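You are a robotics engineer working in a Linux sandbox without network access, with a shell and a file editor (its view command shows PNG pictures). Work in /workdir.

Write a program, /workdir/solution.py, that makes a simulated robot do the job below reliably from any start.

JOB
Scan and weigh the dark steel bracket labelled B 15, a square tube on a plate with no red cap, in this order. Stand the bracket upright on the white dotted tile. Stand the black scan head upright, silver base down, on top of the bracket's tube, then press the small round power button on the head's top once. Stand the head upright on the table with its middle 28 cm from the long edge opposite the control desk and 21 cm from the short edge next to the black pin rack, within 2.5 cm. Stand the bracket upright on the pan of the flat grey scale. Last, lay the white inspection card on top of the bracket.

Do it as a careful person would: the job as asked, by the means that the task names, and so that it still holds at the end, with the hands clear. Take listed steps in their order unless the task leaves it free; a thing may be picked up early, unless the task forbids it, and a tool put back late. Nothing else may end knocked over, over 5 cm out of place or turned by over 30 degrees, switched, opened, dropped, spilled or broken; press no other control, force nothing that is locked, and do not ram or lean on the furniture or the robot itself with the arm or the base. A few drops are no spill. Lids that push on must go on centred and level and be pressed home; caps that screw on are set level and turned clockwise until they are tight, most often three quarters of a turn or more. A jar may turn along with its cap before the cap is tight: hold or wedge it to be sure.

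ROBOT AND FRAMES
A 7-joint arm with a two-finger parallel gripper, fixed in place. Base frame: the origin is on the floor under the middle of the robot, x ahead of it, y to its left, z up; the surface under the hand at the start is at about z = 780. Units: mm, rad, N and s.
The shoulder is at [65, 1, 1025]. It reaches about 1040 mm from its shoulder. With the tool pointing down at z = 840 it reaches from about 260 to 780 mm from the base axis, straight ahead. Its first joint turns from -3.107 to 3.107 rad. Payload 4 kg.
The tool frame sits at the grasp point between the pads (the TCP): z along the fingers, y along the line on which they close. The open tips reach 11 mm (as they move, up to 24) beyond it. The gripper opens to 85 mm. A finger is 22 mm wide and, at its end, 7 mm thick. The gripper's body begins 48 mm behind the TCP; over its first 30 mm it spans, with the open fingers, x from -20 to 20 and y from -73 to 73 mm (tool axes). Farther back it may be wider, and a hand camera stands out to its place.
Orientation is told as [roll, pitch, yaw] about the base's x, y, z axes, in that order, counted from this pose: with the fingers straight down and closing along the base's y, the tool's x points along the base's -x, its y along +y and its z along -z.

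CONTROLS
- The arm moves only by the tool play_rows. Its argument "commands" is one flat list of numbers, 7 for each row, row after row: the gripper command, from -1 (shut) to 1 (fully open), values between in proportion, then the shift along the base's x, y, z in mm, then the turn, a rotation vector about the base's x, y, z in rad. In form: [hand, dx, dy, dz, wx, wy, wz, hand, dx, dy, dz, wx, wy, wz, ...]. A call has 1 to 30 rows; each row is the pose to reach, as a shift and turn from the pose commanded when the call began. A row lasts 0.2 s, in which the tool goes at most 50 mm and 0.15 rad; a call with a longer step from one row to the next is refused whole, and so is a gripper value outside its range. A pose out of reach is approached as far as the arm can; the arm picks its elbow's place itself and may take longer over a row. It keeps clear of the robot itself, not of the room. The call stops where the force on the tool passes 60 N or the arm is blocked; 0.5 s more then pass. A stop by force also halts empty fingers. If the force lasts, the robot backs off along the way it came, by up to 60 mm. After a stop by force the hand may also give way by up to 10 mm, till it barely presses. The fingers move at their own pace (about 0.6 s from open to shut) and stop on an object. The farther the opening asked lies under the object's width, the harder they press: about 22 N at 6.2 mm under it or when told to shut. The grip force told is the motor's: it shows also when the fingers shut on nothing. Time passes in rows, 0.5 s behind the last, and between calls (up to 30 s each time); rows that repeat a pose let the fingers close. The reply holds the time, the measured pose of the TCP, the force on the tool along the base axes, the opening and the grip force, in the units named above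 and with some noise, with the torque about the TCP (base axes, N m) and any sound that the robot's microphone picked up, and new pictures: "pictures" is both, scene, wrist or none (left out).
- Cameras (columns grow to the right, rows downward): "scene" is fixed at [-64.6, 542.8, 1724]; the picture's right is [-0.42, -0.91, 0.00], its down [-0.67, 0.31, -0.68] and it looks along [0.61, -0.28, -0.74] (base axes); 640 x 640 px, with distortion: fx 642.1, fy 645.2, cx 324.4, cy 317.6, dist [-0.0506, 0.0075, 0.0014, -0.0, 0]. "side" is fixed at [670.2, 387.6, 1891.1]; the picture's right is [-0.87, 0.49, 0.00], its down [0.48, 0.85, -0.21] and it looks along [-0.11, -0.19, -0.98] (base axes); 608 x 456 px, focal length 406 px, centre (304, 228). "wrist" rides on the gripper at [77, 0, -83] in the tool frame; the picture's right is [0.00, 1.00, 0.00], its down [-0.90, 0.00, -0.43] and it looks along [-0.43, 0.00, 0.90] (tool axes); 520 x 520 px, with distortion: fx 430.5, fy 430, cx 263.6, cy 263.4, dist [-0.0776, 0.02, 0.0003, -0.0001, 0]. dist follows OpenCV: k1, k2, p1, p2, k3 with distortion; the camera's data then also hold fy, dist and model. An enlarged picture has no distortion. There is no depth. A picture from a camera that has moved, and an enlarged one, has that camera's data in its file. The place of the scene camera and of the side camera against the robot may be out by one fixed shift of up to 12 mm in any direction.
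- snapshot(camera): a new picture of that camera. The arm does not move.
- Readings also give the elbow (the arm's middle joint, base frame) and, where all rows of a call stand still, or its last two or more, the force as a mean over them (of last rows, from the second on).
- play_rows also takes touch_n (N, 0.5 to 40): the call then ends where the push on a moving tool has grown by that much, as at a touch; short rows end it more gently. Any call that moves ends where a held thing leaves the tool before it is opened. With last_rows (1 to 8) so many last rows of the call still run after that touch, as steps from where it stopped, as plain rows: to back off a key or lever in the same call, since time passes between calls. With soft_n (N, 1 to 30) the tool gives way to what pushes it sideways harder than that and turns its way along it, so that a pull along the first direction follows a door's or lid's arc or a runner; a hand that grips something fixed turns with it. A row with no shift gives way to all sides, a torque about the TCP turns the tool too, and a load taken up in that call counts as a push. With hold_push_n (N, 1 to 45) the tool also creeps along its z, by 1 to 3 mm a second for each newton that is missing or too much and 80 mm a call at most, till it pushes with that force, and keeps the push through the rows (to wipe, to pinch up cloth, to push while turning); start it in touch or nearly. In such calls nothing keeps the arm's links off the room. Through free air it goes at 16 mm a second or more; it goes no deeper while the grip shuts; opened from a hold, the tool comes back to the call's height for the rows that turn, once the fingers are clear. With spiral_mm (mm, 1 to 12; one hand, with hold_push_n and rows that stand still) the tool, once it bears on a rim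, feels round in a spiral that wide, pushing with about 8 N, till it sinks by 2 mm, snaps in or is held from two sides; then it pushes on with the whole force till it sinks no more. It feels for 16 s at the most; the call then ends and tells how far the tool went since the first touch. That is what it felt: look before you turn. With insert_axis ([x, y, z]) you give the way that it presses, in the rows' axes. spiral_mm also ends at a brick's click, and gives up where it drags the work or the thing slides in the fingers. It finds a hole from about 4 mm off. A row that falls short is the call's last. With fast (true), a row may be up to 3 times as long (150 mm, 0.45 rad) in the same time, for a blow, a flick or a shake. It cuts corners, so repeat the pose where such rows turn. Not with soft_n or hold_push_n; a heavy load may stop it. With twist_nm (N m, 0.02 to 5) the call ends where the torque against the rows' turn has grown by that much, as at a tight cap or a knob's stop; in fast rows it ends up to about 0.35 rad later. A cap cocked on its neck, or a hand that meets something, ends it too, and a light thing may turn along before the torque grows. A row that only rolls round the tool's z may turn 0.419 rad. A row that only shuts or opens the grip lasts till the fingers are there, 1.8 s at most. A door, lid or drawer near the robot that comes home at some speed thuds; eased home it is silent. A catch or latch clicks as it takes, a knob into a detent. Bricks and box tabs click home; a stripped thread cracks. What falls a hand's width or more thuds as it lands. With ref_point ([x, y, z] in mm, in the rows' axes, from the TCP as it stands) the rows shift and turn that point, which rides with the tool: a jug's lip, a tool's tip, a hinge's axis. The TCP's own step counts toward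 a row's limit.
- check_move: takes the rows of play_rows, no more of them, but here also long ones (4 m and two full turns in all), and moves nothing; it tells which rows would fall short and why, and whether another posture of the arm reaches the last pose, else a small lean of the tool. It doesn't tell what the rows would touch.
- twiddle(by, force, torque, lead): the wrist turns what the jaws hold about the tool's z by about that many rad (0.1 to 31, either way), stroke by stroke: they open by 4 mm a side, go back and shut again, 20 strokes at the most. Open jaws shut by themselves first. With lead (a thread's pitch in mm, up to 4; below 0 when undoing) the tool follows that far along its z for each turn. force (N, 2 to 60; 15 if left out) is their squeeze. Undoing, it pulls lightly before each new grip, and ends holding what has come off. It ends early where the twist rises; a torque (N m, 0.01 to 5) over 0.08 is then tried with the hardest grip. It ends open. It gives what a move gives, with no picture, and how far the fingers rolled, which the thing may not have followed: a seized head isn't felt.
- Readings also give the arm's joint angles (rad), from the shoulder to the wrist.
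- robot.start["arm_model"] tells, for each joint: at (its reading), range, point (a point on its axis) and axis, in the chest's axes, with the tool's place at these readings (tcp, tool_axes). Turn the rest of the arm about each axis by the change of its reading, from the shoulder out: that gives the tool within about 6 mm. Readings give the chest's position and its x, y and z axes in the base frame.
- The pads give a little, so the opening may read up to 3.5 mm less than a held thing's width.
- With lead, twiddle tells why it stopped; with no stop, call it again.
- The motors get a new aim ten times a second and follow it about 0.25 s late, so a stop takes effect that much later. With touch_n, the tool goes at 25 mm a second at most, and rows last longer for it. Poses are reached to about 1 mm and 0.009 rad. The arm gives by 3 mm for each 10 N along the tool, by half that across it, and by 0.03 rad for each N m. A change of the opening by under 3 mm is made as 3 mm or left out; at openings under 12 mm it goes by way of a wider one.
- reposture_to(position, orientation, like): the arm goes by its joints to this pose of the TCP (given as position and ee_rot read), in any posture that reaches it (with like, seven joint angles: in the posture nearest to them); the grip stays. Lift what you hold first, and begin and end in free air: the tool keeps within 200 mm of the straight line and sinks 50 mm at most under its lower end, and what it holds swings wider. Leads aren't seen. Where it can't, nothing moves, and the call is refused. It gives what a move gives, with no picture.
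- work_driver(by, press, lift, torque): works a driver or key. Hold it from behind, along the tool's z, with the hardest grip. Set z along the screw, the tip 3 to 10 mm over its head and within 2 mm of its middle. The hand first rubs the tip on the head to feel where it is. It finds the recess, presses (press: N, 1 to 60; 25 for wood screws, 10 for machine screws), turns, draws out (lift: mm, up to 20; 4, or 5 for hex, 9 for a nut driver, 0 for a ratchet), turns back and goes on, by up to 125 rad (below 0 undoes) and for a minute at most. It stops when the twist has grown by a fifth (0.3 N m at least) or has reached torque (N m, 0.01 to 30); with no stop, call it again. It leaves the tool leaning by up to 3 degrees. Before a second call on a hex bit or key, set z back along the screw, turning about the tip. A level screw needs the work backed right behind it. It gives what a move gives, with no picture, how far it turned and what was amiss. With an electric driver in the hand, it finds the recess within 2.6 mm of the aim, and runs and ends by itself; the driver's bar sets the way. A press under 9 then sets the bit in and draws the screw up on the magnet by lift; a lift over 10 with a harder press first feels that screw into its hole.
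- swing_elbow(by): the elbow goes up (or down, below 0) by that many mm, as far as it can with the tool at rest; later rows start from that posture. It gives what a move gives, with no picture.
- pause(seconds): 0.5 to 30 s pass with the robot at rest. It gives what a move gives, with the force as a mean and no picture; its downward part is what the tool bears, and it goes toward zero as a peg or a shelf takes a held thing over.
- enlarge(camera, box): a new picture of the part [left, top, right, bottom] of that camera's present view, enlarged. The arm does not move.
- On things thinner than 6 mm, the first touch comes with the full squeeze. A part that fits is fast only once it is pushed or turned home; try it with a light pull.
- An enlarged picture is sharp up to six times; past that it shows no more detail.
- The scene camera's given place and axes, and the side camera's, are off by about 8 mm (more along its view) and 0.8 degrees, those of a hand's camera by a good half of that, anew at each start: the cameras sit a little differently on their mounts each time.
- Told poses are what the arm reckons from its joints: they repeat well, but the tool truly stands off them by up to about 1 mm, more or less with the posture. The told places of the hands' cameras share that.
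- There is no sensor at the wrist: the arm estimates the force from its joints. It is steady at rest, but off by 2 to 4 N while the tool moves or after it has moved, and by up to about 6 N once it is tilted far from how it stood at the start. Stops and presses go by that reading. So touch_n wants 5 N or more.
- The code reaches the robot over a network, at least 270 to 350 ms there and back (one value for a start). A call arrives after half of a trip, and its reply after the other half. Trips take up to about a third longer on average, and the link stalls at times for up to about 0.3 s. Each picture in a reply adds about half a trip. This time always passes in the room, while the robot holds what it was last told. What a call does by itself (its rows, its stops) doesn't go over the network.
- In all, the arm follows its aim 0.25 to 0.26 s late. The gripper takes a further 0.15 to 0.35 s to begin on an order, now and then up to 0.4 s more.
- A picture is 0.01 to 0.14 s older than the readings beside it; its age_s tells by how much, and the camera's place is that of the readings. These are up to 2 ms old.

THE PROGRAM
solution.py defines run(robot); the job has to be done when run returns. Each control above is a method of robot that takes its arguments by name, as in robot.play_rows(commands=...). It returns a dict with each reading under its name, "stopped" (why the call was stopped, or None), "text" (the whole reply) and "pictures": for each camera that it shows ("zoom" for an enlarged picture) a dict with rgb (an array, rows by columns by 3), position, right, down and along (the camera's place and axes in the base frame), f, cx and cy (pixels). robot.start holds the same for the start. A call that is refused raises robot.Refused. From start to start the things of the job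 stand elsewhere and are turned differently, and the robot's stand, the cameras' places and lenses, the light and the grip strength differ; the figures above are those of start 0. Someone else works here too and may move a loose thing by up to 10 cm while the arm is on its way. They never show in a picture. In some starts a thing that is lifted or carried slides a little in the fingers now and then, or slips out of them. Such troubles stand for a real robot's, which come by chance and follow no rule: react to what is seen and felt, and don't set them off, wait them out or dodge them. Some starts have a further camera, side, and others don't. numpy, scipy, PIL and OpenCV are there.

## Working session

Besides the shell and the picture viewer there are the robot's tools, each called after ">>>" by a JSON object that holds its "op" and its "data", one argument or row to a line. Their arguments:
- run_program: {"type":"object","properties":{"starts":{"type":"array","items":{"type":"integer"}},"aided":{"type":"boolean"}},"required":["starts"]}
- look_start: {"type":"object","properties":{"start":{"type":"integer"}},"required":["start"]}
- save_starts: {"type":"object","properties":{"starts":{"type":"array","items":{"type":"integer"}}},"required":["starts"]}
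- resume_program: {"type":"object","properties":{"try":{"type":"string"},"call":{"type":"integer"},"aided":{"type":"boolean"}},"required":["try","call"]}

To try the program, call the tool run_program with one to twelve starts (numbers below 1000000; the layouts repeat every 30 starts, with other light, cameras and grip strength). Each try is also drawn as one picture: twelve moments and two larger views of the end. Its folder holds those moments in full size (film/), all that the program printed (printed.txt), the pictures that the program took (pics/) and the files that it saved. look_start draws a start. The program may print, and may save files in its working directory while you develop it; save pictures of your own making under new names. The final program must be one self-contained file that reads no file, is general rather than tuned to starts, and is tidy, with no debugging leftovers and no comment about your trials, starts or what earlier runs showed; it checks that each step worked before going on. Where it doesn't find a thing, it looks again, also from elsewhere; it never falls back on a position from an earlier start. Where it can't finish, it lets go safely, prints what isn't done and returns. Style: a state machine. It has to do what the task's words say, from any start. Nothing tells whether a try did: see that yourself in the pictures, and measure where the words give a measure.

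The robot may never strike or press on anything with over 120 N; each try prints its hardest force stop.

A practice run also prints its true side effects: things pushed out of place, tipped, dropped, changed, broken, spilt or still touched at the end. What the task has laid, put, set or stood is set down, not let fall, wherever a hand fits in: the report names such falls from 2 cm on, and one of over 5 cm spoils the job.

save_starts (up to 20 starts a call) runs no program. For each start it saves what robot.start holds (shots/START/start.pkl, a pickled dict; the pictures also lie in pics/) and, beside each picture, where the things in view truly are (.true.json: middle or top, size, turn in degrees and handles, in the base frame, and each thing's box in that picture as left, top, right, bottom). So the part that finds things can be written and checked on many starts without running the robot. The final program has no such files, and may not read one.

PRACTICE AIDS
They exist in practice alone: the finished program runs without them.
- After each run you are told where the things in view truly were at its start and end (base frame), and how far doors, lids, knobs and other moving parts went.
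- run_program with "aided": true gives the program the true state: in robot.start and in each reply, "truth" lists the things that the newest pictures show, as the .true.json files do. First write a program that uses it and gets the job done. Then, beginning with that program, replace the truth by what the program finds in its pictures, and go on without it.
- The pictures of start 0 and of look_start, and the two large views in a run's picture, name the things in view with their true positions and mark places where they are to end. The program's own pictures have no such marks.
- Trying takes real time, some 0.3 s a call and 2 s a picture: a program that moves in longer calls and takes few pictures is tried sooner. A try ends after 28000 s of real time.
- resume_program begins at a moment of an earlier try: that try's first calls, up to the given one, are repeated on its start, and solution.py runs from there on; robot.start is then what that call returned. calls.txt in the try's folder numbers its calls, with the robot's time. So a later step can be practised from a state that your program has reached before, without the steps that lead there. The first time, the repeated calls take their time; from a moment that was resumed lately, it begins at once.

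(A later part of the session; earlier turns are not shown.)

```bash
cd /workdir && sed -n 1,480p solution.py
```

```text
"""Scan and weigh bracket B 15.

The job runs as a state machine (class Job).  Things are found by matching edge models of
their shapes to the camera pictures; moves are chosen among many candidates by simulating the
arm.  Units are mm, rad and N in the robot's base frame.  Poses are 4 x 4 matrices.
"""
import collections
import contextlib
import enum
import itertools
import math

import cv2
import numpy as np
from scipy.optimize import least_squares
from scipy.spatial.transform import Rotation

X, Y, Z = np.eye(3)
DEG = math.pi / 180


class Trouble(Exception):
    """A step did not work as planned; the state machine decides what comes next."""


class OutOfReach(Trouble):
    """No way of doing a step is within the arm's reach."""


# ------------------------------------------------------------------------------ geometry

def shift(*xyz):
    pose = np.eye(4)
    pose[:3, 3] = np.hstack(xyz)
    return pose


def turn(axis, angle=1.0):
    pose = np.eye(4)
    pose[:3, :3] = cv2.Rodrigues(np.asarray(axis, float) * angle)[0]
    return pose


def stand(x, y, z, yaw):
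    """The pose of an upright thing with the middle of its foot at x, y, z."""
    return shift(x, y, z) @ turn(Z, yaw)


def place_of(pose):
    return pose[..., :3, 3]


def yaw_of(pose):
    return math.atan2(pose[1, 0], pose[0, 0])


def upright(pose, level):
    return stand(*place_of(pose)[:2], level, yaw_of(pose))


def wrap(angle, period=2 * math.pi):
    return (angle + period / 2) % period - period / 2


def apply(pose, points):
    return np.asarray(points, float) @ pose[:3, :3].T + pose[:3, 3]


def apart(a, b):
    """The level distance between the places of two poses."""
    return math.hypot(a[0, 3] - b[0, 3], a[1, 3] - b[1, 3])


def differs(a, b):
    return apart(a, b) > 10 or abs(wrap(yaw_of(a) - yaw_of(b))) > 6 * DEG


def raised(pose, height):
    return shift(0, 0, height) @ pose


def unit(v):
    return v / (np.linalg.norm(v, axis=-1, keepdims=True) + 1e-12)


def turn_between(a, b):
    """The rotation vector, in base axes, that turns pose a into pose b."""
    return Rotation.from_matrix(b[:3, :3] @ a[:3, :3].T).as_rotvec()


def blend(a, b, parts):
    """Poses on the straight way from a to b, at the given parts of the way."""
    parts = np.asarray(parts, float)[:, None]
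    poses = np.tile(np.eye(4), (len(parts), 1, 1))
    poses[:, :3, :3] = Rotation.from_rotvec(parts * turn_between(a, b)).as_matrix() @ a[:3, :3]
    poses[:, :3, 3] = place_of(a) + parts * (place_of(b) - place_of(a))
    return poses


# -------------------------------------------------------------------------------- pictures

class View:
    """An undistorted picture and its camera.  `mount` corrects the camera's told pose."""

    def __init__(self, picture, mount=np.eye(4)):
        self.f, self.centre = picture["f"], np.array([picture["cx"], picture["cy"]])
        self.rgb = np.ascontiguousarray(picture["rgb"])
        if "dist" in picture:
            lens = np.array([[self.f, 0, self.centre[0]], [0, self.f, self.centre[1]], [0, 0, 1]])
            told = lens.copy()
            told[1, 1] = picture.get("fy", self.f)
            self.rgb = cv2.undistort(self.rgb, told, np.array(picture["dist"], float), None, lens)
        axes = np.array([picture["right"], picture["down"], picture["along"]], float).T
        self.told = shift(picture["position"])
        self.told[:3, :3] = Rotation.from_matrix(axes).as_matrix()
        self.pose = self.told @ mount
        self.grey = cv2.cvtColor(self.rgb, cv2.COLOR_RGB2GRAY).astype(np.float32)
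        self.clear = np.zeros(self.grey.shape, np.uint8)
        self.clear[3:-3, 3:-3] = 1
        self._slopes = {}

    def project(self, points):
        local = (points - place_of(self.pose)) @ self.pose[:3, :3]
        return self.f * local[..., :2] / np.maximum(local[..., 2:], 1.0) + self.centre

    def mm_per_pixel(self, point):
        return np.linalg.norm(point - place_of(self.pose)) / self.f

    def cover(self, points):
        """Marks the part of the picture that these points enclose as hidden."""
        hull = cv2.convexHull(np.clip(self.project(points), -4000, 4000).astype(np.int32))
        cv2.fillConvexPoly(self.clear, hull, 0)

    def shows(self, points):
        return sample(self.clear, self.project(points), cv2.INTER_NEAREST) > 0

    def slopes(self, blur):
        """The gradient of the log brightness, scaled to read an edge's contrast."""
        blur = 1.25 ** round(math.log(max(blur, 0.8), 1.25))
        if blur not in self._slopes:
            smooth = cv2.GaussianBlur(np.log(self.grey + 15), (0, 0), blur)
            gain = math.sqrt(2 * math.pi * (blur ** 2 + 1)) / 8
            self._slopes[blur] = np.dstack([cv2.Sobel(smooth, -1, 1, 0), cv2.Sobel(smooth, -1, 0, 1)]) * gain
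        return self._slopes[blur]


def sample(image, pixels, how=cv2.INTER_LINEAR):
    grid = np.asarray(pixels, np.float32)
    form = grid.shape[:-1] + image.shape[2:]
    return cv2.remap(image, grid.reshape(len(grid), -1, 2), None, how).reshape(form) if grid.size else np.zeros(form)


class Shape:
    """A thing's edges as short samples in its own frame, and the solids that may hide them."""

    def __init__(self, name, size, least):
        """least: the lowest score at which the thing counts as seen."""
        self.name, self.size, self.least = name, np.array(size, float), least
        self.solids, self._rows = [], []

    def line(self, a, b, faces, outward, tone=0, weight=1.0, fine=False):
        """An edge between two faces.  tone: +1 if it is lighter within, -1 if darker, else 0."""
        a, b = np.array(a, float), np.array(b, float)
        count = max(1, round(np.linalg.norm(b - a) / 7))
        for part in (np.arange(count) + 0.5) / count:
            self._rows.append(np.hstack([a + part * (b - a), unit(b - a), *faces, outward, tone, weight, fine]))

    def patch(self, middle, half_a, half_b, corner=0.0, **style):
        """A rectangle on the face that looks along half_a x half_b."""
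        face = unit(np.cross(half_a, half_b))
        for out, along in ((half_a, half_b), (-half_a, half_b), (half_b, half_a), (-half_b, half_a)):
            along = along - corner * unit(along)
            self.line(middle + out - along, middle + out + along, (face, face), unit(out), **style)

    def disc(self, middle, radius, count, **style):
        for angle in np.arange(count) * 2 * math.pi / count:
            out, along = turn(Z, angle)[:3, :2].T
            self.line(middle + radius * out - along, middle + radius * out + along, (Z, Z), out, **style)

    def block(self, low, high, corner=0.0, **style):
        low, high = np.array(low, float), np.array(high, float)
        self.solids.append((low + 1, high - 1))
        middle, half = (low + high) / 2, np.diag(high - low) / 2
        for axis, side_a, side_b in itertools.product(range(3), (-1, 1), (-1, 1)):
            a, b = side_a * half[axis - 1], side_b * half[axis - 2]
            along = half[axis] - (corner * unit(half[axis]) if axis < 2 else 0)
            if axis < 2 or corner < 6:
                self.line(middle + a + b - along, middle + a + b + along, (unit(a), unit(b)),
                          unit(a) + unit(b), **style)

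    def finish(self):
        rows = np.array(self._rows)
        self.points, self.along, self.face_a, self.face_b, self.outward = np.split(rows[:, :15], 5, axis=1)
        self.tone, self.weight, self.fine = rows[:, 15], rows[:, 16], rows[:, 17] > 0
        return self

    def edges(self, pose, view, fine=True):
        """The samples that face the view: own points, outward picture normals, tones, weights."""
        sight = apply(np.linalg.inv(pose), place_of(view.pose)) - self.points
        front_a = np.sum(unit(sight) * self.face_a, 1) > 0.05
        front_b = np.sum(unit(sight) * self.face_b, 1) > 0.05
        crease = front_a & front_b & np.any(self.face_a != self.face_b, 1)
        seen = (front_a | front_b) & (fine | ~self.fine)
        sight = np.where(np.abs(sight) < 1e-6, 1e-6, sight)
        for low, high in self.solids:
            near, far = (low - self.points) / sight, (high - self.points) / sight
            seen &= np.maximum(np.minimum(near, far).max(1), 0) > np.maximum(near, far).min(1)
        points = self.points[seen]
        pixels, ahead, outside = view.project(
            apply(pose, [points, points + self.along[seen], points + self.outward[seen]]))
        normals = unit(ahead - pixels)[:, ::-1] * [1, -1]
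        normals *= np.where(np.sum(normals * (outside - pixels), 1) < 0, -1, 1)[:, None]
        return points, normals, (self.tone * ~crease)[seen], (self.weight * np.where(crease, 0.25, 1))[seen]


def agreement(view, pixels, normals, tones, weights, blur):
    """How well the picture has the expected edges at these pixels, from 0 to 1."""
    slopes = sample(view.slopes(blur), pixels)
    across = slopes[..., 0] * normals[:, 0] + slopes[..., 1] * normals[:, 1]
    match = across ** 2 / (slopes[..., 0] ** 2 + slopes[..., 1] ** 2 + 0.07 ** 2)
    match = match ** 2 * (across * tones <= 0)
    match[sample(view.clear, pixels, cv2.INTER_NEAREST) == 0] = 0.2
    return match @ weights / max(weights.sum(), 10)


def score(shape, pose, view):
    points, normals, tones, weights = shape.edges(pose, view)
    pixels = view.project(apply(pose, points))
    blur = 0.7 / view.mm_per_pixel(place_of(pose))
    return float(agreement(view, pixels, normals, tones, weights, blur))


def snap(shape, pose, view, reach):
    """Pairs the shape's samples with the picture's edges up to `reach` mm from them."""
    points, normals, tones, weights = shape.edges(pose, view, fine=reach < 4)
    pixels = view.project(apply(pose, points))
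    span = max(reach / view.mm_per_pixel(place_of(pose)), 1.5)
    steps = np.linspace(-span, span, 25)
    slopes = sample(view.slopes(span / 5), pixels[:, None] + steps[:, None] * normals[:, None])
    across = np.sum(slopes * normals[:, None], 2)
    strength = np.where(tones[:, None] == 0, np.abs(across), -tones[:, None] * across)
    peaks = np.zeros(strength.shape, bool)
    peaks[:, 1:-1] = (strength[:, 1:-1] >= strength[:, :-2]) & (strength[:, 1:-1] > strength[:, 2:])
    merit = peaks * np.clip(strength, 0, 0.5) * (1 - 0.6 * (steps / span) ** 2)
    best = merit.argmax(1)
    weights = weights * np.minimum(merit.max(1) / 0.2, 1) * view.shows(apply(pose, points))
    good = weights > 0.1
    targets = pixels + steps[best][:, None] * normals
    return points[good], targets[good], normals[good], weights[good]


def misfit(pairs, pose, view):
    points, targets, normals, _ = pairs
    return np.sum((view.project(apply(pose, points)) - targets) * normals, 1)


def refine(shape, pose, view, loose=False, tilting=False):
    """Slides and turns a pose onto the picture's edges.  A loose one may also rise or sink."""
    def nudged(step):
        return shift(step[:3] * [1, 1, loose]) @ pose @ turn(step[3:] * [tilting, tilting, 1], 0.02)

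    for reach in (9, 6, 3.5, 2.5, 2) if loose else (2, 1.5):
        pairs = snap(shape, pose, view, reach)
        if len(pairs[0]) < 10:
            break
        for _ in range(3):
            errors = misfit(pairs, pose, view)
            rates = np.array([misfit(pairs, nudged(step), view) - errors for step in np.eye(6)]).T
            usual = max(reach / 3 / view.mm_per_pixel(place_of(pose)), 0.5)
            weighted = rates.T * pairs[3] / (1 + (errors / usual) ** 2)
            pose = nudged(np.linalg.solve(weighted @ rates + 0.05 * np.eye(6), -weighted @ errors))
    return pose


def level_grid(count, step):
    ticks = (np.arange(count) - (count - 1) / 2) * step
    return np.stack(np.meshgrid(ticks, ticks, 0), -1).reshape(-1, 3)


def best_shift(shape, pose, view, shifts, step):
    """The score and pose of the best of these shifts, which lie `step` mm apart."""
    fine = step < 4
    points, normals, tones, weights = (a[::2 - fine].astype(np.float32) for a in shape.edges(pose, view, fine))
    local = ((shifts @ view.pose[:3, :3]).astype(np.float32)[:, None]
             + apply(np.linalg.inv(view.pose) @ pose, points).astype(np.float32))
    pixels = local[..., :2] * (np.float32(view.f) / local[..., 2:]) + view.centre.astype(np.float32)
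    scores = agreement(view, pixels, normals, tones, weights, 0.5 * step / view.mm_per_pixel(place_of(pose)))
    return scores.max(), shift(shifts[scores.argmax()]) @ pose


def leaders(hits, count):
    """The poses of the best (score, pose) hits that differ from each other."""
    poses = []
    for _, pose in sorted(hits, key=lambda hit: -hit[0]):
        if all(apart(pose, other) > 9 or abs(wrap(yaw_of(pose) - yaw_of(other))) > 0.2 for other in poses):
            poses.append(pose)
        if len(poses) == count:
            break
    return poses


def settle(shape, guesses, view, loose=False):
    """The best pose within a few mm and degrees of any of the guesses, and its score."""
    hits = [best_shift(shape, guess @ turn(Z, angle), view, level_grid(9, 1.8), 2.2)
            for guess in guesses for angle in np.arange(-3, 4) * 4.5 / max(shape.size[:2])]
    poses = [refine(shape, pose, view, loose) for pose in (guesses if loose else leaders(hits, 4))]
    return max(((pose, score(shape, pose, view)) for pose in poses), key=lambda hit: hit[1], default=(None, 0.0))


def search(shape, view, plane, within, allowed=None, step=7.0, loose=False):
    """The best pose, with its score, of a shape that stands on a frame's xy plane, near its origin."""
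    block = level_grid(20, step) @ plane[:3, :3].T
    yaws = np.linspace(0, 2 * math.pi, math.ceil(2.4 * max(shape.size[:2]) / step), endpoint=False)
    hits = []
    for centre in level_grid(math.ceil(within / (10 * step)), 20 * step):
        places = apply(plane, centre) + block
        good = view.shows(places + shape.size[2] / 2 * Z)
        shifts = block[good & allowed(places) if allowed else good]
        if len(shifts):
            hits += [best_shift(shape, plane @ stand(*centre, yaw), view, shifts, step) for yaw in yaws]
    return settle(shape, leaders(hits, 16), view, loose)


def dark_spots(view, pose, spots, radius):
    """Pairs the dark spots of a level face with their middles in the picture."""
    around = np.stack(np.meshgrid(*[np.linspace(-radius, radius, 19)] * 2, 0), -1).reshape(-1, 3)
    around, middles = around[np.linalg.norm(around, axis=1) <= radius], spots
    for _ in range(3):
        light = sample(view.grey, view.project(apply(pose, middles[:, None] + around)))
        ground, darkest = np.percentile(light, [60, 0], axis=1)[..., None]
        dark = np.maximum(0.75 * ground + 0.25 * darkest - light, 1e-6)
        middles = middles + dark @ around / dark.sum(1, keepdims=True)
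    good = (ground - darkest > 40)[:, 0] & view.shows(apply(pose, middles))
    return spots[good], view.project(apply(pose, middles[good]))


# ------------------------------------------------------------------------ the job's things

TUBE = np.array([0.0, 0, 70])           # middle of the tube's rim, in the bracket's frame
BUTTON = np.array([48.5, 19, 144])      # top of the power button, in the head's frame
LAMPS = np.array([3.5, 21.5, 143])      # between the head's two lamps
SEAT = np.array([5.5, 2, 0])            # goes over the tube's middle: a press then can't tip the head
PAN = np.array([0, 18, 18])             # middle of the pan, in the scale's frame
TARE = np.array([55, -86, 19])          # the scale's button, in its frame
DOTS = np.array([(12.0 * column, 12 * row - 21, 16) for column in range(-3, 4) for row in range(6)])  # the tile's
HEAD_SPOT = np.array([280.0, 210.0])    # from the table's long and short edge


def bracket_shape():
    """Its origin is under the tube's middle; the plate reaches farther on one side."""
    shape, plate = Shape("bracket", (124, 96, 70), 0.45), 8.75 * X
    shape.block((-29.3, -27.1, 10), (29.3, 27.1, 70), tone=-1, weight=0.7)
    shape.patch(TUBE, 27.9 * X, 25.7 * Y, fine=True, weight=0.5)
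    shape.patch(5 * Z, 33.3 * X, 31 * Y, corner=4, tone=-1, weight=0.5, fine=True)
    shape.patch(plate + 2 * Z, 54.8 * X, 44.6 * Y, corner=8, tone=-1)
    shape.patch(plate + 3 * Z, 51.6 * X, 41.6 * Y, corner=8, tone=1, weight=0.5, fine=True)
    for hole in ((42, -31.5, 6), (-42.5, -31.5, 6), (-42.5, 31.5, 6)):
        shape.disc(plate + hole, 4, 6, fine=True, weight=0.7)
    shape.patch(np.array([0, -27.5, 43]), 22 * X, 10 * Z, tone=1, weight=0.5, fine=True)
    return shape.finish()


def head_shape():
    shape = Shape("scan head", (163, 108, 197), 0.45)
    shape.block((-73, -35.5, 68), (73, 35.5, 141), corner=5, tone=-1)
    shape.block((-69, -22.5, 142), (-7, 22.5, 175), corner=5, tone=-1, weight=0.3)
    shape.block((-17, -4.5, 182), (8, 4.5, 196), weight=0.7, fine=True)
    shape.solids.append((np.array([-50, -4.5, 178]), np.array([8, 4.5, 181])))
    shape.patch(55 * Z, 80 * X, 52 * Y, weight=0.5)
    shape.patch(np.array([-39.5, 0, 176]), 23 * X, 15.5 * Y, tone=1, weight=1.5)
    shape.patch(np.array([40, -13, 142]), 28 * X, 11 * Y, tone=-1, fine=True)
    shape.patch(np.array([29.5, -35.6, 106.5]), 22.5 * X, 14.5 * Z, tone=1, weight=1.5)
    return shape.finish()


def tile_shape():
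    shape = Shape("tile", (100, 100, 16), 0.5)
    shape.patch(16 * Z, 50 * X, 50 * Y, tone=1)
    for dot in DOTS:
        shape.disc(dot, 2.1, 4, tone=-1, weight=0.5, fine=True)
    return shape.finish()


def scale_shape():
    shape = Shape("scale", (170, 220, 18), 0.5)
    shape.patch(17 * Z, 85 * X, 110 * Y, corner=20)
    shape.patch(np.array([0, -86, 18]), 30 * X, 12 * Y, weight=1.5)
    shape.disc(TARE, 9, 8, tone=-1, weight=2.5)
    return shape.finish()


def card_shape():
    shape = Shape("card", (127, 76, 1.5), 0.65)
    shape.patch(1.5 * Z, 63.5 * X, 38 * Y, tone=1)
    return shape.finish()


def pen_shape():
    shape = Shape("marker pen", (140, 20, 18), 0.47)
    shape.patch(9 * Z, 68 * X, 9.5 * Y, tone=1)
    return shape.finish()


BRACKET, HEAD, TILE, SCALE = bracket_shape(), head_shape(), tile_shape(), scale_shape()
CARD, PEN = card_shape(), pen_shape()
WEIGHTS = {BRACKET: 5.0, HEAD: 18.5}


# --------------------------------------------------------------------------------- the arm

SHOULDER = np.array([60.0, 0, 1025])
UPPER_ARM, FOREARM, HAND = 420.8, 314.3, 309.5
DOWN = np.diag([-1.0, 1, -1, 1])        # the tool at zero roll, pitch and yaw
OPEN, SHUT = 85.0, 0.0
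ARM_WEIGHTS = np.array([19.4, 18.9, 10.5])      # the arm's own, as if at the elbow, wrist and TCP
SHOULDER_STRENGTH = 35.0                        # N m; under more than this the arm sags

# Balls (x, y, z, radius) in the tool's frame that enclose the hand behind its fingertips.
HAND_BALLS = np.array([[0, 48, -65, 24], [0, -48, -65, 24], [0, 0, -70, 25], [0, 0, -120, 44],
                       [85, 0, -95, 32], [-50, 0, -95, 26], [55, 20, -190, 30], [55, -20, -190, 30],
                       [0, 0, -180, 48], [0, 0, -245, 48], [0, 0, -HAND, 55]], float)


def wrist_of(poses):
    return place_of(poses) - HAND * poses[..., :3, 2]


def backed(pose, distance):
    return pose @ shift(0, 0, -distance)


def standoff(pose, distance, most=690):
    """The pose backed off along the fingers, and swung round its old TCP into easy reach."""
    to_shoulder, back = SHOULDER - place_of(pose), -pose[:3, 2]
    span, length = np.linalg.norm(to_shoulder), HAND + distance
    angle = math.acos(unit(to_shoulder) @ back)
    reach = np.clip(np.linalg.norm(length * back - to_shoulder), 320, most)
    easy = math.acos(np.clip((span ** 2 + length ** 2 - reach ** 2) / (2 * span * length), -1, 1))
    swing = turn(unit(np.cross(to_shoulder, back)), easy - angle)
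    return shift(place_of(pose)) @ swing @ shift(-place_of(pose)) @ backed(pose, distance)


class Kinematics:
    """The arm's joints and links, for many postures at once."""

    def __init__(self, start):
        model = start["arm_model"]
        chest = shift(start["chest position"])
        chest[:3, :3] = np.transpose(start["chest axes"])
        self.at = np.array(model["at"])
        self.low, self.high = np.transpose(model["range"])
        self.points = apply(chest, model["point"])
        self.axes = unit(np.array(model["axis"]) @ chest[:3, :3].T)
        self.tool = chest @ shift(model["tcp"])
        self.tool[:3, :3] = Rotation.from_matrix(chest[:3, :3] @ np.transpose(model["tool_axes"])).as_matrix()
        self.twists = np.zeros((7, 4, 4))
        self.twists[:, :3, :3] = np.cross(np.eye(3), self.axes[:, None])
        self.twists[:, :3, 3] = np.cross(self.points, self.axes)

    def forward(self, joints):
        """The tool's pose, and a point on and the direction of each joint's axis."""
        frame, points, axes = np.eye(4), [], []
        for index, twist in enumerate(self.twists):
            angle = (joints[..., index] - self.at[index])[..., None, None]
            frame = frame @ (np.eye(4) + np.sin(angle) * twist + (1 - np.cos(angle)) * (twist @ twist))
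            points.append(frame[..., :3, :3] @ self.points[index] + place_of(frame))
            axes.append(frame[..., :3, :3] @ self.axes[index])
        return frame @ self.tool, np.stack(points, -2), np.stack(axes, -2)

    def track(self, joints, paths):
        """The postures in which the arm would follow these paths, one from each posture."""
        postures = []
        for goals in np.moveaxis(paths, 1, 0):
            for _ in range(8):
                poses, points, axes = self.forward(joints)
                error = np.c_[(place_of(goals) - place_of(poses)) / 300,
                              np.cross(poses[:, :3, :3], goals[:, :3, :3], axis=1).sum(2) / 2]
                rates = np.concatenate([np.cross(axes, place_of(poses)[:, None] - points) / 300, axes], 2)
                square = rates.transpose(0, 2, 1) @ rates + 1e-3 * np.eye(6)
                step = (rates @ np.linalg.solve(square, error[..., None]))[..., 0]
```

```bash
cd /workdir && sed -n 480,960p solution.py
```

```text
                step = (rates @ np.linalg.solve(square, error[..., None]))[..., 0]
                joints = joints + step / np.maximum(np.abs(step).max(1, keepdims=True) / 0.4, 1)
                if np.abs(step).max() < 0.03:
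                    break
            postures.append(joints)
        return np.stack(postures, 1)

    @staticmethod
    def posture(pose, swivel, flip, mirror):
        """Joint angles for a pose: the elbow swivelled from the top, one of two wrists and shoulders."""
        wrist = wrist_of(pose) - SHOULDER
        span = np.linalg.norm(wrist)
        along = (span ** 2 + UPPER_ARM ** 2 - FOREARM ** 2) / (2 * span)
        up = apply(turn(unit(wrist), swivel), unit(Z - wrist[2] * wrist / span ** 2))
        elbow = along * unit(wrist) + math.sqrt(max(UPPER_ARM ** 2 - along ** 2, 0)) * up
        ahead = math.atan2(wrist[1], wrist[0])
        q1 = ahead + wrap(math.atan2(elbow[1], elbow[0]) - ahead, math.pi) + mirror * math.pi
        q2 = math.atan2(elbow[0] * math.cos(q1) + elbow[1] * math.sin(q1), elbow[2])
        frame = turn(Z, q1) @ turn(Y, q2)
        forearm = unit(wrist - elbow) @ frame[:3, :3]
        q3, q4 = math.atan2(forearm[1], forearm[0]), math.acos(forearm[2])
        frame = frame @ turn(Z, q3) @ turn(Y, q4)
        rest = frame.T[:3, :3] @ pose[:3, :3]
        q5, q6 = math.atan2(rest[1, 2], rest[0, 2]), math.acos(np.clip(rest[2, 2], -1, 1))
        q7 = math.atan2(-rest[2, 1], rest[2, 0])
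        if flip:
            q5, q6, q7 = q5 + math.pi, -q6, q7 + math.pi
        return wrap(np.array([q1, q2, -q3, q4, -q5, q6, -q7]))

    @staticmethod
    def balls(poses, elbows):
        """The middles and radii of balls that enclose the arm and the hand."""
        elbows, wrists = elbows[..., None, :], wrist_of(poses)[..., None, :]
        hand = place_of(poses)[..., None, :] + HAND_BALLS[:, :3] @ np.swapaxes(poses[..., :3, :3], -1, -2)
        upper = elbows + np.linspace(0, 0.66, 5)[:, None] * (SHOULDER - elbows)
        lower = elbows + np.linspace(0.25, 0.75, 3)[:, None] * (wrists - elbows)
        return np.concatenate([hand, upper, lower], -2), np.r_[HAND_BALLS[:, 3], np.full(8, 50.0)]


class Arm:
    """Moves the robot and keeps its latest readings."""

    def __init__(self, robot):
        self.robot, self.asked_opening = robot, OPEN
        self.read(robot.start)

    def read(self, reply):
        self.reply, self.opening, self.joints = reply, reply["opening"], np.array(reply["joint angles"])
        self.pose = shift(reply["position"])
        self.pose[:3, :3] = Rotation.from_euler("xyz", reply["ee_rot"]).as_matrix() @ DOWN[:3, :3]

    def play(self, poses, **options):
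        """Plays one row for each pose.  Returns why it was stopped, or None."""
        begin = self.pose
        for first in range(0, len(poses), 26):
            rows = [np.r_[2 * self.asked_opening / OPEN - 1, place_of(pose) - place_of(begin),
                          turn_between(begin, pose)] for pose in poses[first:first + 26]]
            self.read(self.robot.play_rows(commands=np.ravel(rows).tolist(), **options))
            begin = poses[first:first + 26][-1]
            if self.reply["stopped"]:
                return self.reply["stopped"]
            if np.linalg.norm(place_of(self.pose) - place_of(begin)) > 15:
                return "the arm fell short of its pose"
        return None

    def glide(self, *poses, speed=160, **options):
        """Goes smoothly through the poses, at about `speed` mm/s.  Returns why it stopped, or None."""
        poses = [self.pose, *poses]
        rows = [max(np.linalg.norm(place_of(b) - place_of(a)) / (0.2 * speed),
                    np.linalg.norm(turn_between(a, b)) / min(0.1, speed / 1000), 1e-6)
                for a, b in zip(poses, poses[1:])]
        marks = np.r_[0, np.cumsum(rows)]
        count = math.ceil(marks[-1]) + 3
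        pace = np.minimum(np.minimum(np.arange(1, count + 1), np.arange(count, 0, -1)) / 3, 1)
        legs = np.interp(np.cumsum(pace) / pace.sum() * marks[-1], marks, np.arange(len(poses)))
        starts = np.minimum(legs.astype(int), len(rows) - 1)
        steps = [blend(poses[i], poses[i + 1], [leg - i])[0] for i, leg in zip(starts, legs)]
        return self.play(steps + [poses[-1]], **options)

    def move(self, *poses, **options):
        stopped = self.glide(*poses, **options)
        if stopped:
            raise Trouble(f"a move was cut short ({stopped})")

    def feel(self, goal, force, speed=10):
        """Creeps toward the goal and tells whether it touched something on the way."""
        way, before = place_of(goal) - place_of(self.pose), np.array(self.reply["wrist_force"])
        count = math.ceil(np.linalg.norm(way) / (0.2 * speed))
        stopped = self.play(blend(self.pose, goal, np.arange(1, count + 1) / count), touch_n=force)
        return stopped is not None or (before - self.reply["wrist_force"]) @ unit(way) > force

    def set_opening(self, opening):
        self.asked_opening = opening
        self.play([self.pose] * 4)

    def reposture(self, pose, like):
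        angles = Rotation.from_matrix(pose[:3, :3] @ DOWN[:3, :3]).as_euler("xyz")
        self.read(self.robot.reposture_to(position=place_of(pose).tolist(), orientation=angles.tolist(),
                                          like=like.tolist()))
        if self.reply["stopped"]:
            raise Trouble(f"a move was cut short ({self.reply['stopped']})")


# -------------------------------------------------------------------------------- planning

class Box:
    """An upright obstacle."""

    def __init__(self, pose, low, high):
        self.inverse, self.top = np.linalg.inv(pose), pose[2, 3] + high[2]
        self.corners = apply(pose, list(itertools.product(*zip(low, high))))
        self.middle, self.half = (np.array(high) + low) / 2, (np.array(high) - low) / 2

    def gap(self, points, axes=3):
        beyond = np.abs(apply(self.inverse, points) - self.middle) - self.half
        return np.linalg.norm(np.maximum(beyond[..., :axes], 0), axis=-1)


ROBOT_STAND = [Box(np.eye(4), (-90, -130, 0), (160, 210, 740)),
               Box(np.eye(4), (20, -40, 740), (100, 40, 980)),
               Box(np.eye(4), (-80, 150, 740), (-40, 190, 2000))]

Plan = collections.namedtuple("Plan", "cost option posture")


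class Pilot:
    """Picks, among ways to do a step, one that the arm can follow with room to spare."""

    # What it costs to begin in the present posture (None) or in a new one (swivel, flip, mirror).
    BEGINNINGS = [(0.0, None)] + [(1.0 + abs(swivel) + flip / 2 + mirror, (swivel, flip, mirror))
                                  for swivel in (0, -0.4, 0.4, -0.8, 0.8) for flip in (0, 1) for mirror in (0, 1)]

    def __init__(self, arm, kinematics):
        self.arm, self.kinematics = arm, kinematics

    def strain(self, joints, paths, room, load=0.0):
        """The cost of following each path in these postures; infinite where it can't be done."""
        poses, points, axes = self.kinematics.forward(joints)
        middles, radii = self.kinematics.balls(poses, points[:, :, 3])
        gap = np.min([(box.gap(middles) - radii).min((1, 2)) for box in ROBOT_STAND + room], 0)
        margins = np.minimum(joints - self.kinematics.low, self.kinematics.high - joints).min(1)
        missed = np.linalg.norm(wrist_of(poses) - wrist_of(paths), axis=2).max(1)
        levers = np.stack([points[:, :, 3], wrist_of(poses), place_of(poses)], 2) - SHOULDER
        torque = np.sum(np.cross((ARM_WEIGHTS + [0, 0, load]) @ levers, Z) * axes[:, :, 1], 2) / 1000
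        spare = SHOULDER_STRENGTH - np.abs(torque).max(1)
        straight_wrist = np.abs(joints[..., 5]).min(1)
        mirrored = np.cos(joints[:, -1, 0] - np.arctan2(levers[:, -1, 1, 1], levers[:, -1, 1, 0])) < -0.3
        cost = (3 * np.maximum(1 - gap / 40, 0) ** 2 + 3 * np.sum(np.maximum(1 - margins / 0.35, 0) ** 2, 1)
                + np.maximum(2 - spare, 0) + np.maximum(1 - straight_wrist / 0.3, 0) + mirrored)
        return np.where((gap > 0) & (margins.min(1) > 0.02) & (missed < 5) & (spare > 0), cost, np.inf)

    def way_there(self, goals, beginnings, room):
        """The postures in which the arm would get to the goals, and what that costs."""
        parts = np.linspace(0.1, 1, 10)
        straight = np.array([blend(self.arm.pose, goal, parts) for goal in goals])
        joints = np.tile(self.arm.joints, (len(goals), len(parts), 1))
        anew = np.array([beginning is not None for beginning in beginnings])
        if not anew.all():
            joints[~anew] = self.kinematics.track(joints[~anew, 0], straight[~anew])
        if anew.any():
            ends = np.array([self.kinematics.posture(goal, *beginning)
                             for goal, beginning in zip(goals, beginnings) if beginning])
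            ends = self.kinematics.track(ends, goals[anew, None])
            joints[anew] += parts[:, None] * (ends - self.arm.joints)
        curved = self.kinematics.forward(joints)[0]
        stray = np.linalg.norm(place_of(curved) - place_of(straight), axis=2).max(1)
        curved[:, -1] = goals
        cost = self.strain(joints, np.where(anew[:, None, None, None], curved, straight), room)
        return joints[:, -1], cost + np.maximum(stray - 150, 0) / 50

    def rank(self, options, path_for, room, room_at_work, load=0.0):
        """Plans for the (cost, option) pairs that can be carried out, the cheapest first."""
        entries = sorted(((cost + extra, index, beginning) for index, (cost, _) in enumerate(options)
                          for extra, beginning in self.BEGINNINGS), key=lambda entry: entry[0])
        paths, plans = {}, []
        while entries and (len(plans) < 4 or entries[0][0] < plans[0].cost):
            batch = []
            while entries and len(batch) < 150:
                cost, index, beginning = entries.pop(0)
                if index not in paths:
                    path = np.array(path_for(options[index][1]))
                    reach = np.linalg.norm(wrist_of(path) - SHOULDER, axis=1)
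                    paths[index] = path if 250 < reach.min() and reach.max() < 727 else None
                if paths[index] is not None:
                    batch.append((cost, options[index][1], beginning, paths[index]))
            if batch:
                costs, chosen, beginnings, ways = zip(*batch)
                ways = np.array(ways)
                postures, travel = self.way_there(ways[:, 0], beginnings, room)
                work = self.strain(self.kinematics.track(postures, ways), ways, room_at_work, load)
                totals = costs + travel + work
                plans += [Plan(total, option, posture if beginning else None)
                          for total, option, posture, beginning in zip(totals, chosen, postures, beginnings)
                          if np.isfinite(total)]
                plans.sort(key=lambda plan: plan.cost)
        return plans

    def begin(self, options, path_for, room, room_at_work, load=0.0):
        """Moves to the beginning of the best option's path and returns that option."""
        for plan in self.rank(options, path_for, room, room_at_work, load)[:12]:
            goal = path_for(plan.option)[0]
            if plan.posture is None:
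                self.arm.move(goal)
                return plan.option
            with contextlib.suppress(self.arm.robot.Refused):
                self.arm.reposture(goal, plan.posture)
                return plan.option
        raise OutOfReach("the arm has no way to get there")


# --------------------------------------------------------------------------- the workplace

TABLE_LEVEL = 780.0                     # roughly; it is measured before anything is touched
CLEARANCE = 28.0                        # kept under a carried thing
SAG = 7.0                               # more of it over other things, in case it sinks in the fingers
# From the table's corner: the table, control desk, pin rack, welding jig and stamping place.
FURNITURE = [((0, 0, -150), (890, 1340, 0)), ((645, 480, 0), (890, 1065, 150)), ((565, 35, 0), (605, 300, 70)),
             ((770, -300, 0), (1100, 480, 400)), ((255, 1055, 0), (890, 1340, 30)), ((255, 1250, 0), (890, 1340, 90))]
SUPPORTS = {BRACKET: (TILE, SCALE), HEAD: (BRACKET, TILE, SCALE), CARD: (BRACKET, TILE, SCALE)}


def pointing(yaw, lean):
    """The tool pointing down, with its camera toward `yaw` and leaning over to that side."""
    return turn(Z, yaw) @ turn(Y, lean) @ turn(Z, math.pi) @ DOWN


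def bearing(pose):
    """The direction of a pose's place as seen from the shoulder."""
    return math.atan2(pose[1, 3] - SHOULDER[1], pose[0, 3] - SHOULDER[0])


def footprint(shape):
    parts = np.meshgrid(np.linspace(-0.5, 0.5, 7), np.linspace(-0.5, 0.5, 5), 0)
    return np.stack(parts, -1).reshape(-1, 3) * shape.size


def curve(start, goal, spin, bow):
    """Level poses from start to the goal's place, bowed to the side and turning by `spin`."""
    parts = np.linspace(0, 1, 22)
    way = (place_of(goal) - place_of(start)) * [1, 1, 0]
    turned = np.clip(1.4 * parts - 0.25, 0, 1) * spin
    return np.array([shift(part * way + bow * math.sin(math.pi * part) * np.cross(Z, unit(way)))
                     @ upright(start, start[2, 3]) @ turn(Z, angle) for part, angle in zip(parts, turned)])


class Workplace:
    """Where the table and the things are, as last seen."""

    def __init__(self):
        self.level, self.table, self.where, self.handled = TABLE_LEVEL, None, {}, set()

    def box(self, shape, margin=0):
        return Box(self.where[shape], shape.size * [-0.5, -0.5, 0] - margin, shape.size * [0.5, 0.5, 1] + margin)

    def furniture(self):
        return [Box(self.table, low, high) for low, high in FURNITURE]

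    def obstacles(self, *without):
        """Until all things are found, each place on the table may hold the tallest one missing."""
        boxes = [self.box(shape) for shape in self.where if shape not in without]
        unknown = max((shape.size[2] for shape in (HEAD, BRACKET) if shape not in self.where), default=0)
        if self.table is None:
            return boxes + [Box(shift(0, 0, self.level), (150, -800, -150), (1200, 1200, unknown))]
        return boxes + self.furniture() + [Box(self.table, (0, 0, 0), (*FURNITURE[0][1][:2], unknown))]

    def supports(self, shape):
        return [self.box(other) for other in SUPPORTS.get(shape, ()) if other in self.where]

    def ground(self, shape, points):
        """The level at which the shape would rest at these points; 0 where it can't be."""
        levels = np.full(np.shape(points)[:-1], self.level)
        for box in self.supports(shape):
            levels = np.maximum(levels, box.top * (box.gap(points, axes=2) == 0))
        if self.table is not None:
            table, *fixed = self.furniture()
            free = [box.gap(points, axes=2) > 0 for box in fixed]
            levels = levels * np.all(free + [table.gap(points, axes=2) < 5], 0)
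        return levels

    def slopes(self):
        """Planes that fall from an edge of the tile or the scale down to the table."""
        return [self.where[shape] @ turn(Z, quarter * math.pi / 2)
                @ shift(shape.size[quarter % 2] / 2, 0, shape.size[2]) @ turn(Y, lean * DEG)
                for shape in (TILE, SCALE) for quarter in range(4) for lean in (8, 14, 21)]

    def hover(self, shape, pose):
        """How far the shape's lowest corner is over the table."""
        return apply(pose, footprint(shape))[:, 2].min() - self.level

    def leans(self, shape, pose):
        """Whether the shape could rest in this tilted pose, propped up by the tile or the scale."""
        foot, props = apply(pose, footprint(shape)), [self.box(TILE), self.box(SCALE)]
        gaps = np.array([box.gap(foot, axes=2) for box in props])
        sunk = np.array([box.top - foot[:, 2] for box in props]) * (gaps == 0)
        tilt = math.acos(min(pose[2, 2], 1))
        return gaps.min() < 3 and sunk.max() < 6 and -5 < self.hover(shape, pose) < 24 and 2.5 * DEG < tilt < 35 * DEG

    def stands_on(self, shape, support):
        box = self.box(support)
        return abs(self.where[shape][2, 3] - box.top) < 5 and box.gap(place_of(self.where[shape]), axes=2) == 0

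    def gaps(self, shape, poses, box):
        """How far the shape's footprint is from the box, at each of the poses."""
        corners = footprint(shape) @ np.swapaxes(poses[:, :3, :3], 1, 2) + place_of(poses)[:, None]
        return box.gap(corners, axes=2).min(1)

    def crowding(self, shape, poses):
        """For each pose of a thing on the table: from 0 in the open to 1 against something."""
        gaps = [self.gaps(shape, poses, box) for box in self.obstacles(shape) if box.top > self.level + 5]
        return np.maximum(1 - np.min(gaps, 0) / 25, 0)

    def carry_route(self, shape, start, goal, spin, bow):
        """Poses for a carried thing: low, and rising in good time over whatever lies under it."""
        poses = curve(start, goal, spin, bow)
        floor = np.r_[start[2, 3], np.full(len(poses) - 2, self.level), goal[2, 3]]
        for box in self.obstacles(shape):
            gaps = self.gaps(shape, poses, box)
            near = gaps < 30
            if box.top > start[2, 3] + 25:      # a tall neighbour is left behind, not climbed
                near &= (gaps < gaps[0] - 1) | (gaps == 0) & (np.arange(len(poses)) > 1)
            floor = np.where(near, np.maximum(floor, box.top + SAG), floor)
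        along = np.r_[0, np.cumsum(np.linalg.norm(np.diff(place_of(poses), axis=0), axis=1))]
        poses[:, 2, 3] = np.max(floor - 1.3 * np.abs(along - along[:, None]), 1) + CLEARANCE
        return poses


class Eyes:
    """Finds things with the hand's camera, taking hints from the scene camera."""

    FAR, NEAR = 260, 120                # how far from a thing the fingers are for a look at it

    def __init__(self, arm, pilot, workplace):
        self.arm, self.pilot, self.workplace = arm, pilot, workplace
        self.mount, self.calibrated = np.eye(4), False

    def picture(self, camera):
        return self.arm.robot.snapshot(camera=camera)["pictures"][camera]

    def wrist_view(self):
        view = View(self.picture("wrist"), self.mount)
        half = self.arm.opening / 2
        for side in (-1, 1):
            finger = [(x, side * y, z) for x in (-14, 14)
                      for y, z in ((half - 3, 24), (half + 11, 24), (half - 12, -45), (75, -45))]
            view.cover(apply(self.arm.pose, finger))
        return view

    def look_at(self, pose, side=0.0, lean=0.15, aside=(0, 0), distance=FAR, insist=0.3):
        """Points the camera at a place, from about `side` rad off the far side of it."""
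        def path_for(yaw):
            return [standoff(shift(place_of(pose)) @ pointing(yaw, lean) @ shift(*aside, 0), distance)]

        options = [(insist * abs(off), bearing(pose) + side + off) for off in np.linspace(-2.8, 2.8, 15)]
        room = self.workplace.obstacles()
        self.pilot.begin(options, path_for, room, room)

    def match(self, shape, view, guess, within, step=7.0):
        """The best score and pose of a thing near the guess.  Its last known pose is favoured."""
        workplace, hits = self.workplace, [(0.0, guess)]
        for other in (HEAD, BRACKET):
            if other in workplace.where and other not in [shape, *SUPPORTS.get(shape, ())]:
                view.cover(workplace.box(other).corners)
        tops = [box.top for box in workplace.supports(shape) if box.gap(place_of(guess), axes=2) < within]
        for level in [workplace.level] + tops:
            def allowed(points):
                return workplace.ground(shape, points) == level

            plane = shift(*place_of(guess)[:2], level)
            found = [(*search(shape, view, plane, within, allowed, step, loose=not self.calibrated), 0.0)]
            if guess is workplace.where.get(shape):
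                found.append((*settle(shape, [upright(guess, level)], view), 0.05))
            hits += [(merit + favour, upright(pose, level))
                     for pose, merit, favour in found if merit and allowed(place_of(pose))]
        if shape in workplace.handled and within < 300 and max(merit for merit, _ in hits) < shape.least + 0.25:
            hits += self.match_leaning(shape, view, [pose for _, pose in hits])
        return max(hits, key=lambda hit: hit[0])

    def match_leaning(self, shape, view, guesses):
        """Scores and poses of a thing that may have come to lean on the tile or the scale."""
        workplace, hits = self.workplace, []

        def allowed(points):
            return (points[:, 2] > workplace.level + 3) & (points[:, 2] < workplace.level + 20)

        found = [search(shape, view, slope, 140, allowed) for slope in workplace.slopes()
                 if apart(slope, guesses[0]) < 220]
        for guess in guesses + leaders([(merit, pose) for pose, merit in found if merit], 4):
            pose = refine(shape, guess, view, loose=True, tilting=True)
            hover, ray = workplace.hover(shape, pose), place_of(pose) - place_of(view.pose)
            if abs(hover) < 11:
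                pose = refine(shape, shift(-hover * ray / ray[2]) @ pose, view, tilting=True)
            if workplace.leans(shape, pose):
                hits.append((score(shape, pose, view) - (0.0 if guess is guesses[0] else 0.03), pose))
        return hits

    def sight(self, shape):
        """Looks for a thing near its last known place, from where the hand is.  Tells if it is seen."""
        merit, pose = self.match(shape, self.wrist_view(), self.workplace.where[shape], 130)
        if merit >= shape.least:
            self.workplace.where[shape] = pose
        return merit >= shape.least

    def confirm(self, shape):
        """Tells, from close by, whether a thing is still where it was last seen."""
        return settle(shape, [self.workplace.where[shape]], self.wrist_view())[1] > 0.25

    def guesses(self, shape):
        """Places to look for a thing: where it was, where the scene camera sees it, everywhere."""
        level = self.workplace.level
        if shape in self.workplace.where:
            yield self.workplace.where[shape], 0.0
            yield self.workplace.where[shape], 1.5
        for side in (0.0, -1.5):
            yield self.match(shape, View(self.picture("scene")), shift(560, 180, level), 700, step=9)[1], side
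        for y, x in itertools.product((250, 500, 750, 0, -250), (400, 700)):
            yield shift(x, y, level), 0.0

    def find(self, shape):
        """Looks about till the thing is seen clearly, near the middle of a picture."""
        for guess, side in self.guesses(shape):
            with contextlib.suppress(Trouble):
                for _ in range(2):
                    self.look_at(raised(guess, shape.size[2] / 2), side)
                    merit, pose = self.match(shape, self.wrist_view(), guess, 270)
                    if merit >= shape.least and apart(pose, guess) < 70:
                        self.workplace.where[shape] = pose
                        return
                    if merit < 0.7 * shape.least or apart(pose, guess) < 70:
                        break
                    guess = pose
        raise Trouble(f"the {shape.name} is nowhere to be seen")

    def look_for_pen(self):
        """Notes the marker pen if it lies near the card, where it could be in the way."""
        beyond = shift(110, 90, 0) @ self.workplace.where[CARD]
        self.look_at(beyond, distance=300)
        view = self.wrist_view()
        for shape in (CARD, SCALE, TILE):
            view.cover(self.workplace.box(shape, margin=5).corners)
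        merit, pose = self.match(PEN, view, beyond, 270, step=5)
        if merit >= PEN.least:
            self.workplace.where[PEN] = pose

    def locate(self, shape):
        if not self.sight(shape):
            self.find(shape)

    def lamps_lit(self):
        """Whether the scan head's lamps shine, seen from where the hand is."""
        view, head = self.wrist_view(), self.workplace.where[HEAD]
        patch = np.stack(np.meshgrid(np.arange(-6, 7), np.arange(-9, 10), 0), -1).reshape(-1, 3)
        light = sample(view.grey, view.project(apply(head, LAMPS + patch)))
        return np.percentile(light, 92) - np.median(light) > 70

    def calibrate(self):
        """Finds how the hand's camera sits, and the table's level, from four views of the tile."""
        tile, views = self.workplace.where[TILE], []
        for side, lean, aside in ((-1.7, 0.5, (0, -35)), (0.0, -0.1, (-25, 60)),
                                  (1.7, 0.5, (10, 35)), (0.0, 0.2, (-10, -60))):
            self.look_at(tile @ shift(0, 0, TILE.size[2]), side, lean, aside, insist=1.5)
            view = self.wrist_view()
            pose, merit = search(TILE, view, tile, 70, loose=True)
            if merit >= TILE.least and abs(wrap(yaw_of(pose) - yaw_of(tile))) < 0.2:
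                views.append((view, *dark_spots(view, pose, DOTS, 5)))
        views = [(view, dots, pixels) for view, dots, pixels in views if len(dots) > 15]
        if len(views) < 3:
            raise Trouble("the tile is out of sight")

        def unpack(values):
            return shift(values[:3]) @ turn(values[3:6]), shift(values[6:9]) @ tile @ turn(Z, values[9])

        def errors(values):
            """The misses in units of their usual size; a shift of a whole view counts for less."""
            mount, pose = unpack(values)
            misses = [values[:3] / 6, values[3:6] / 0.01, (pose[2, 3] - TABLE_LEVEL) / 5]
            for view, dots, pixels in views:
                view.pose = view.told @ mount
                miss = view.project(apply(pose, dots)) - pixels
                misses.append(np.ravel(miss - 0.95 * miss.mean(0)) / 0.2)
            return np.hstack(misses)
```

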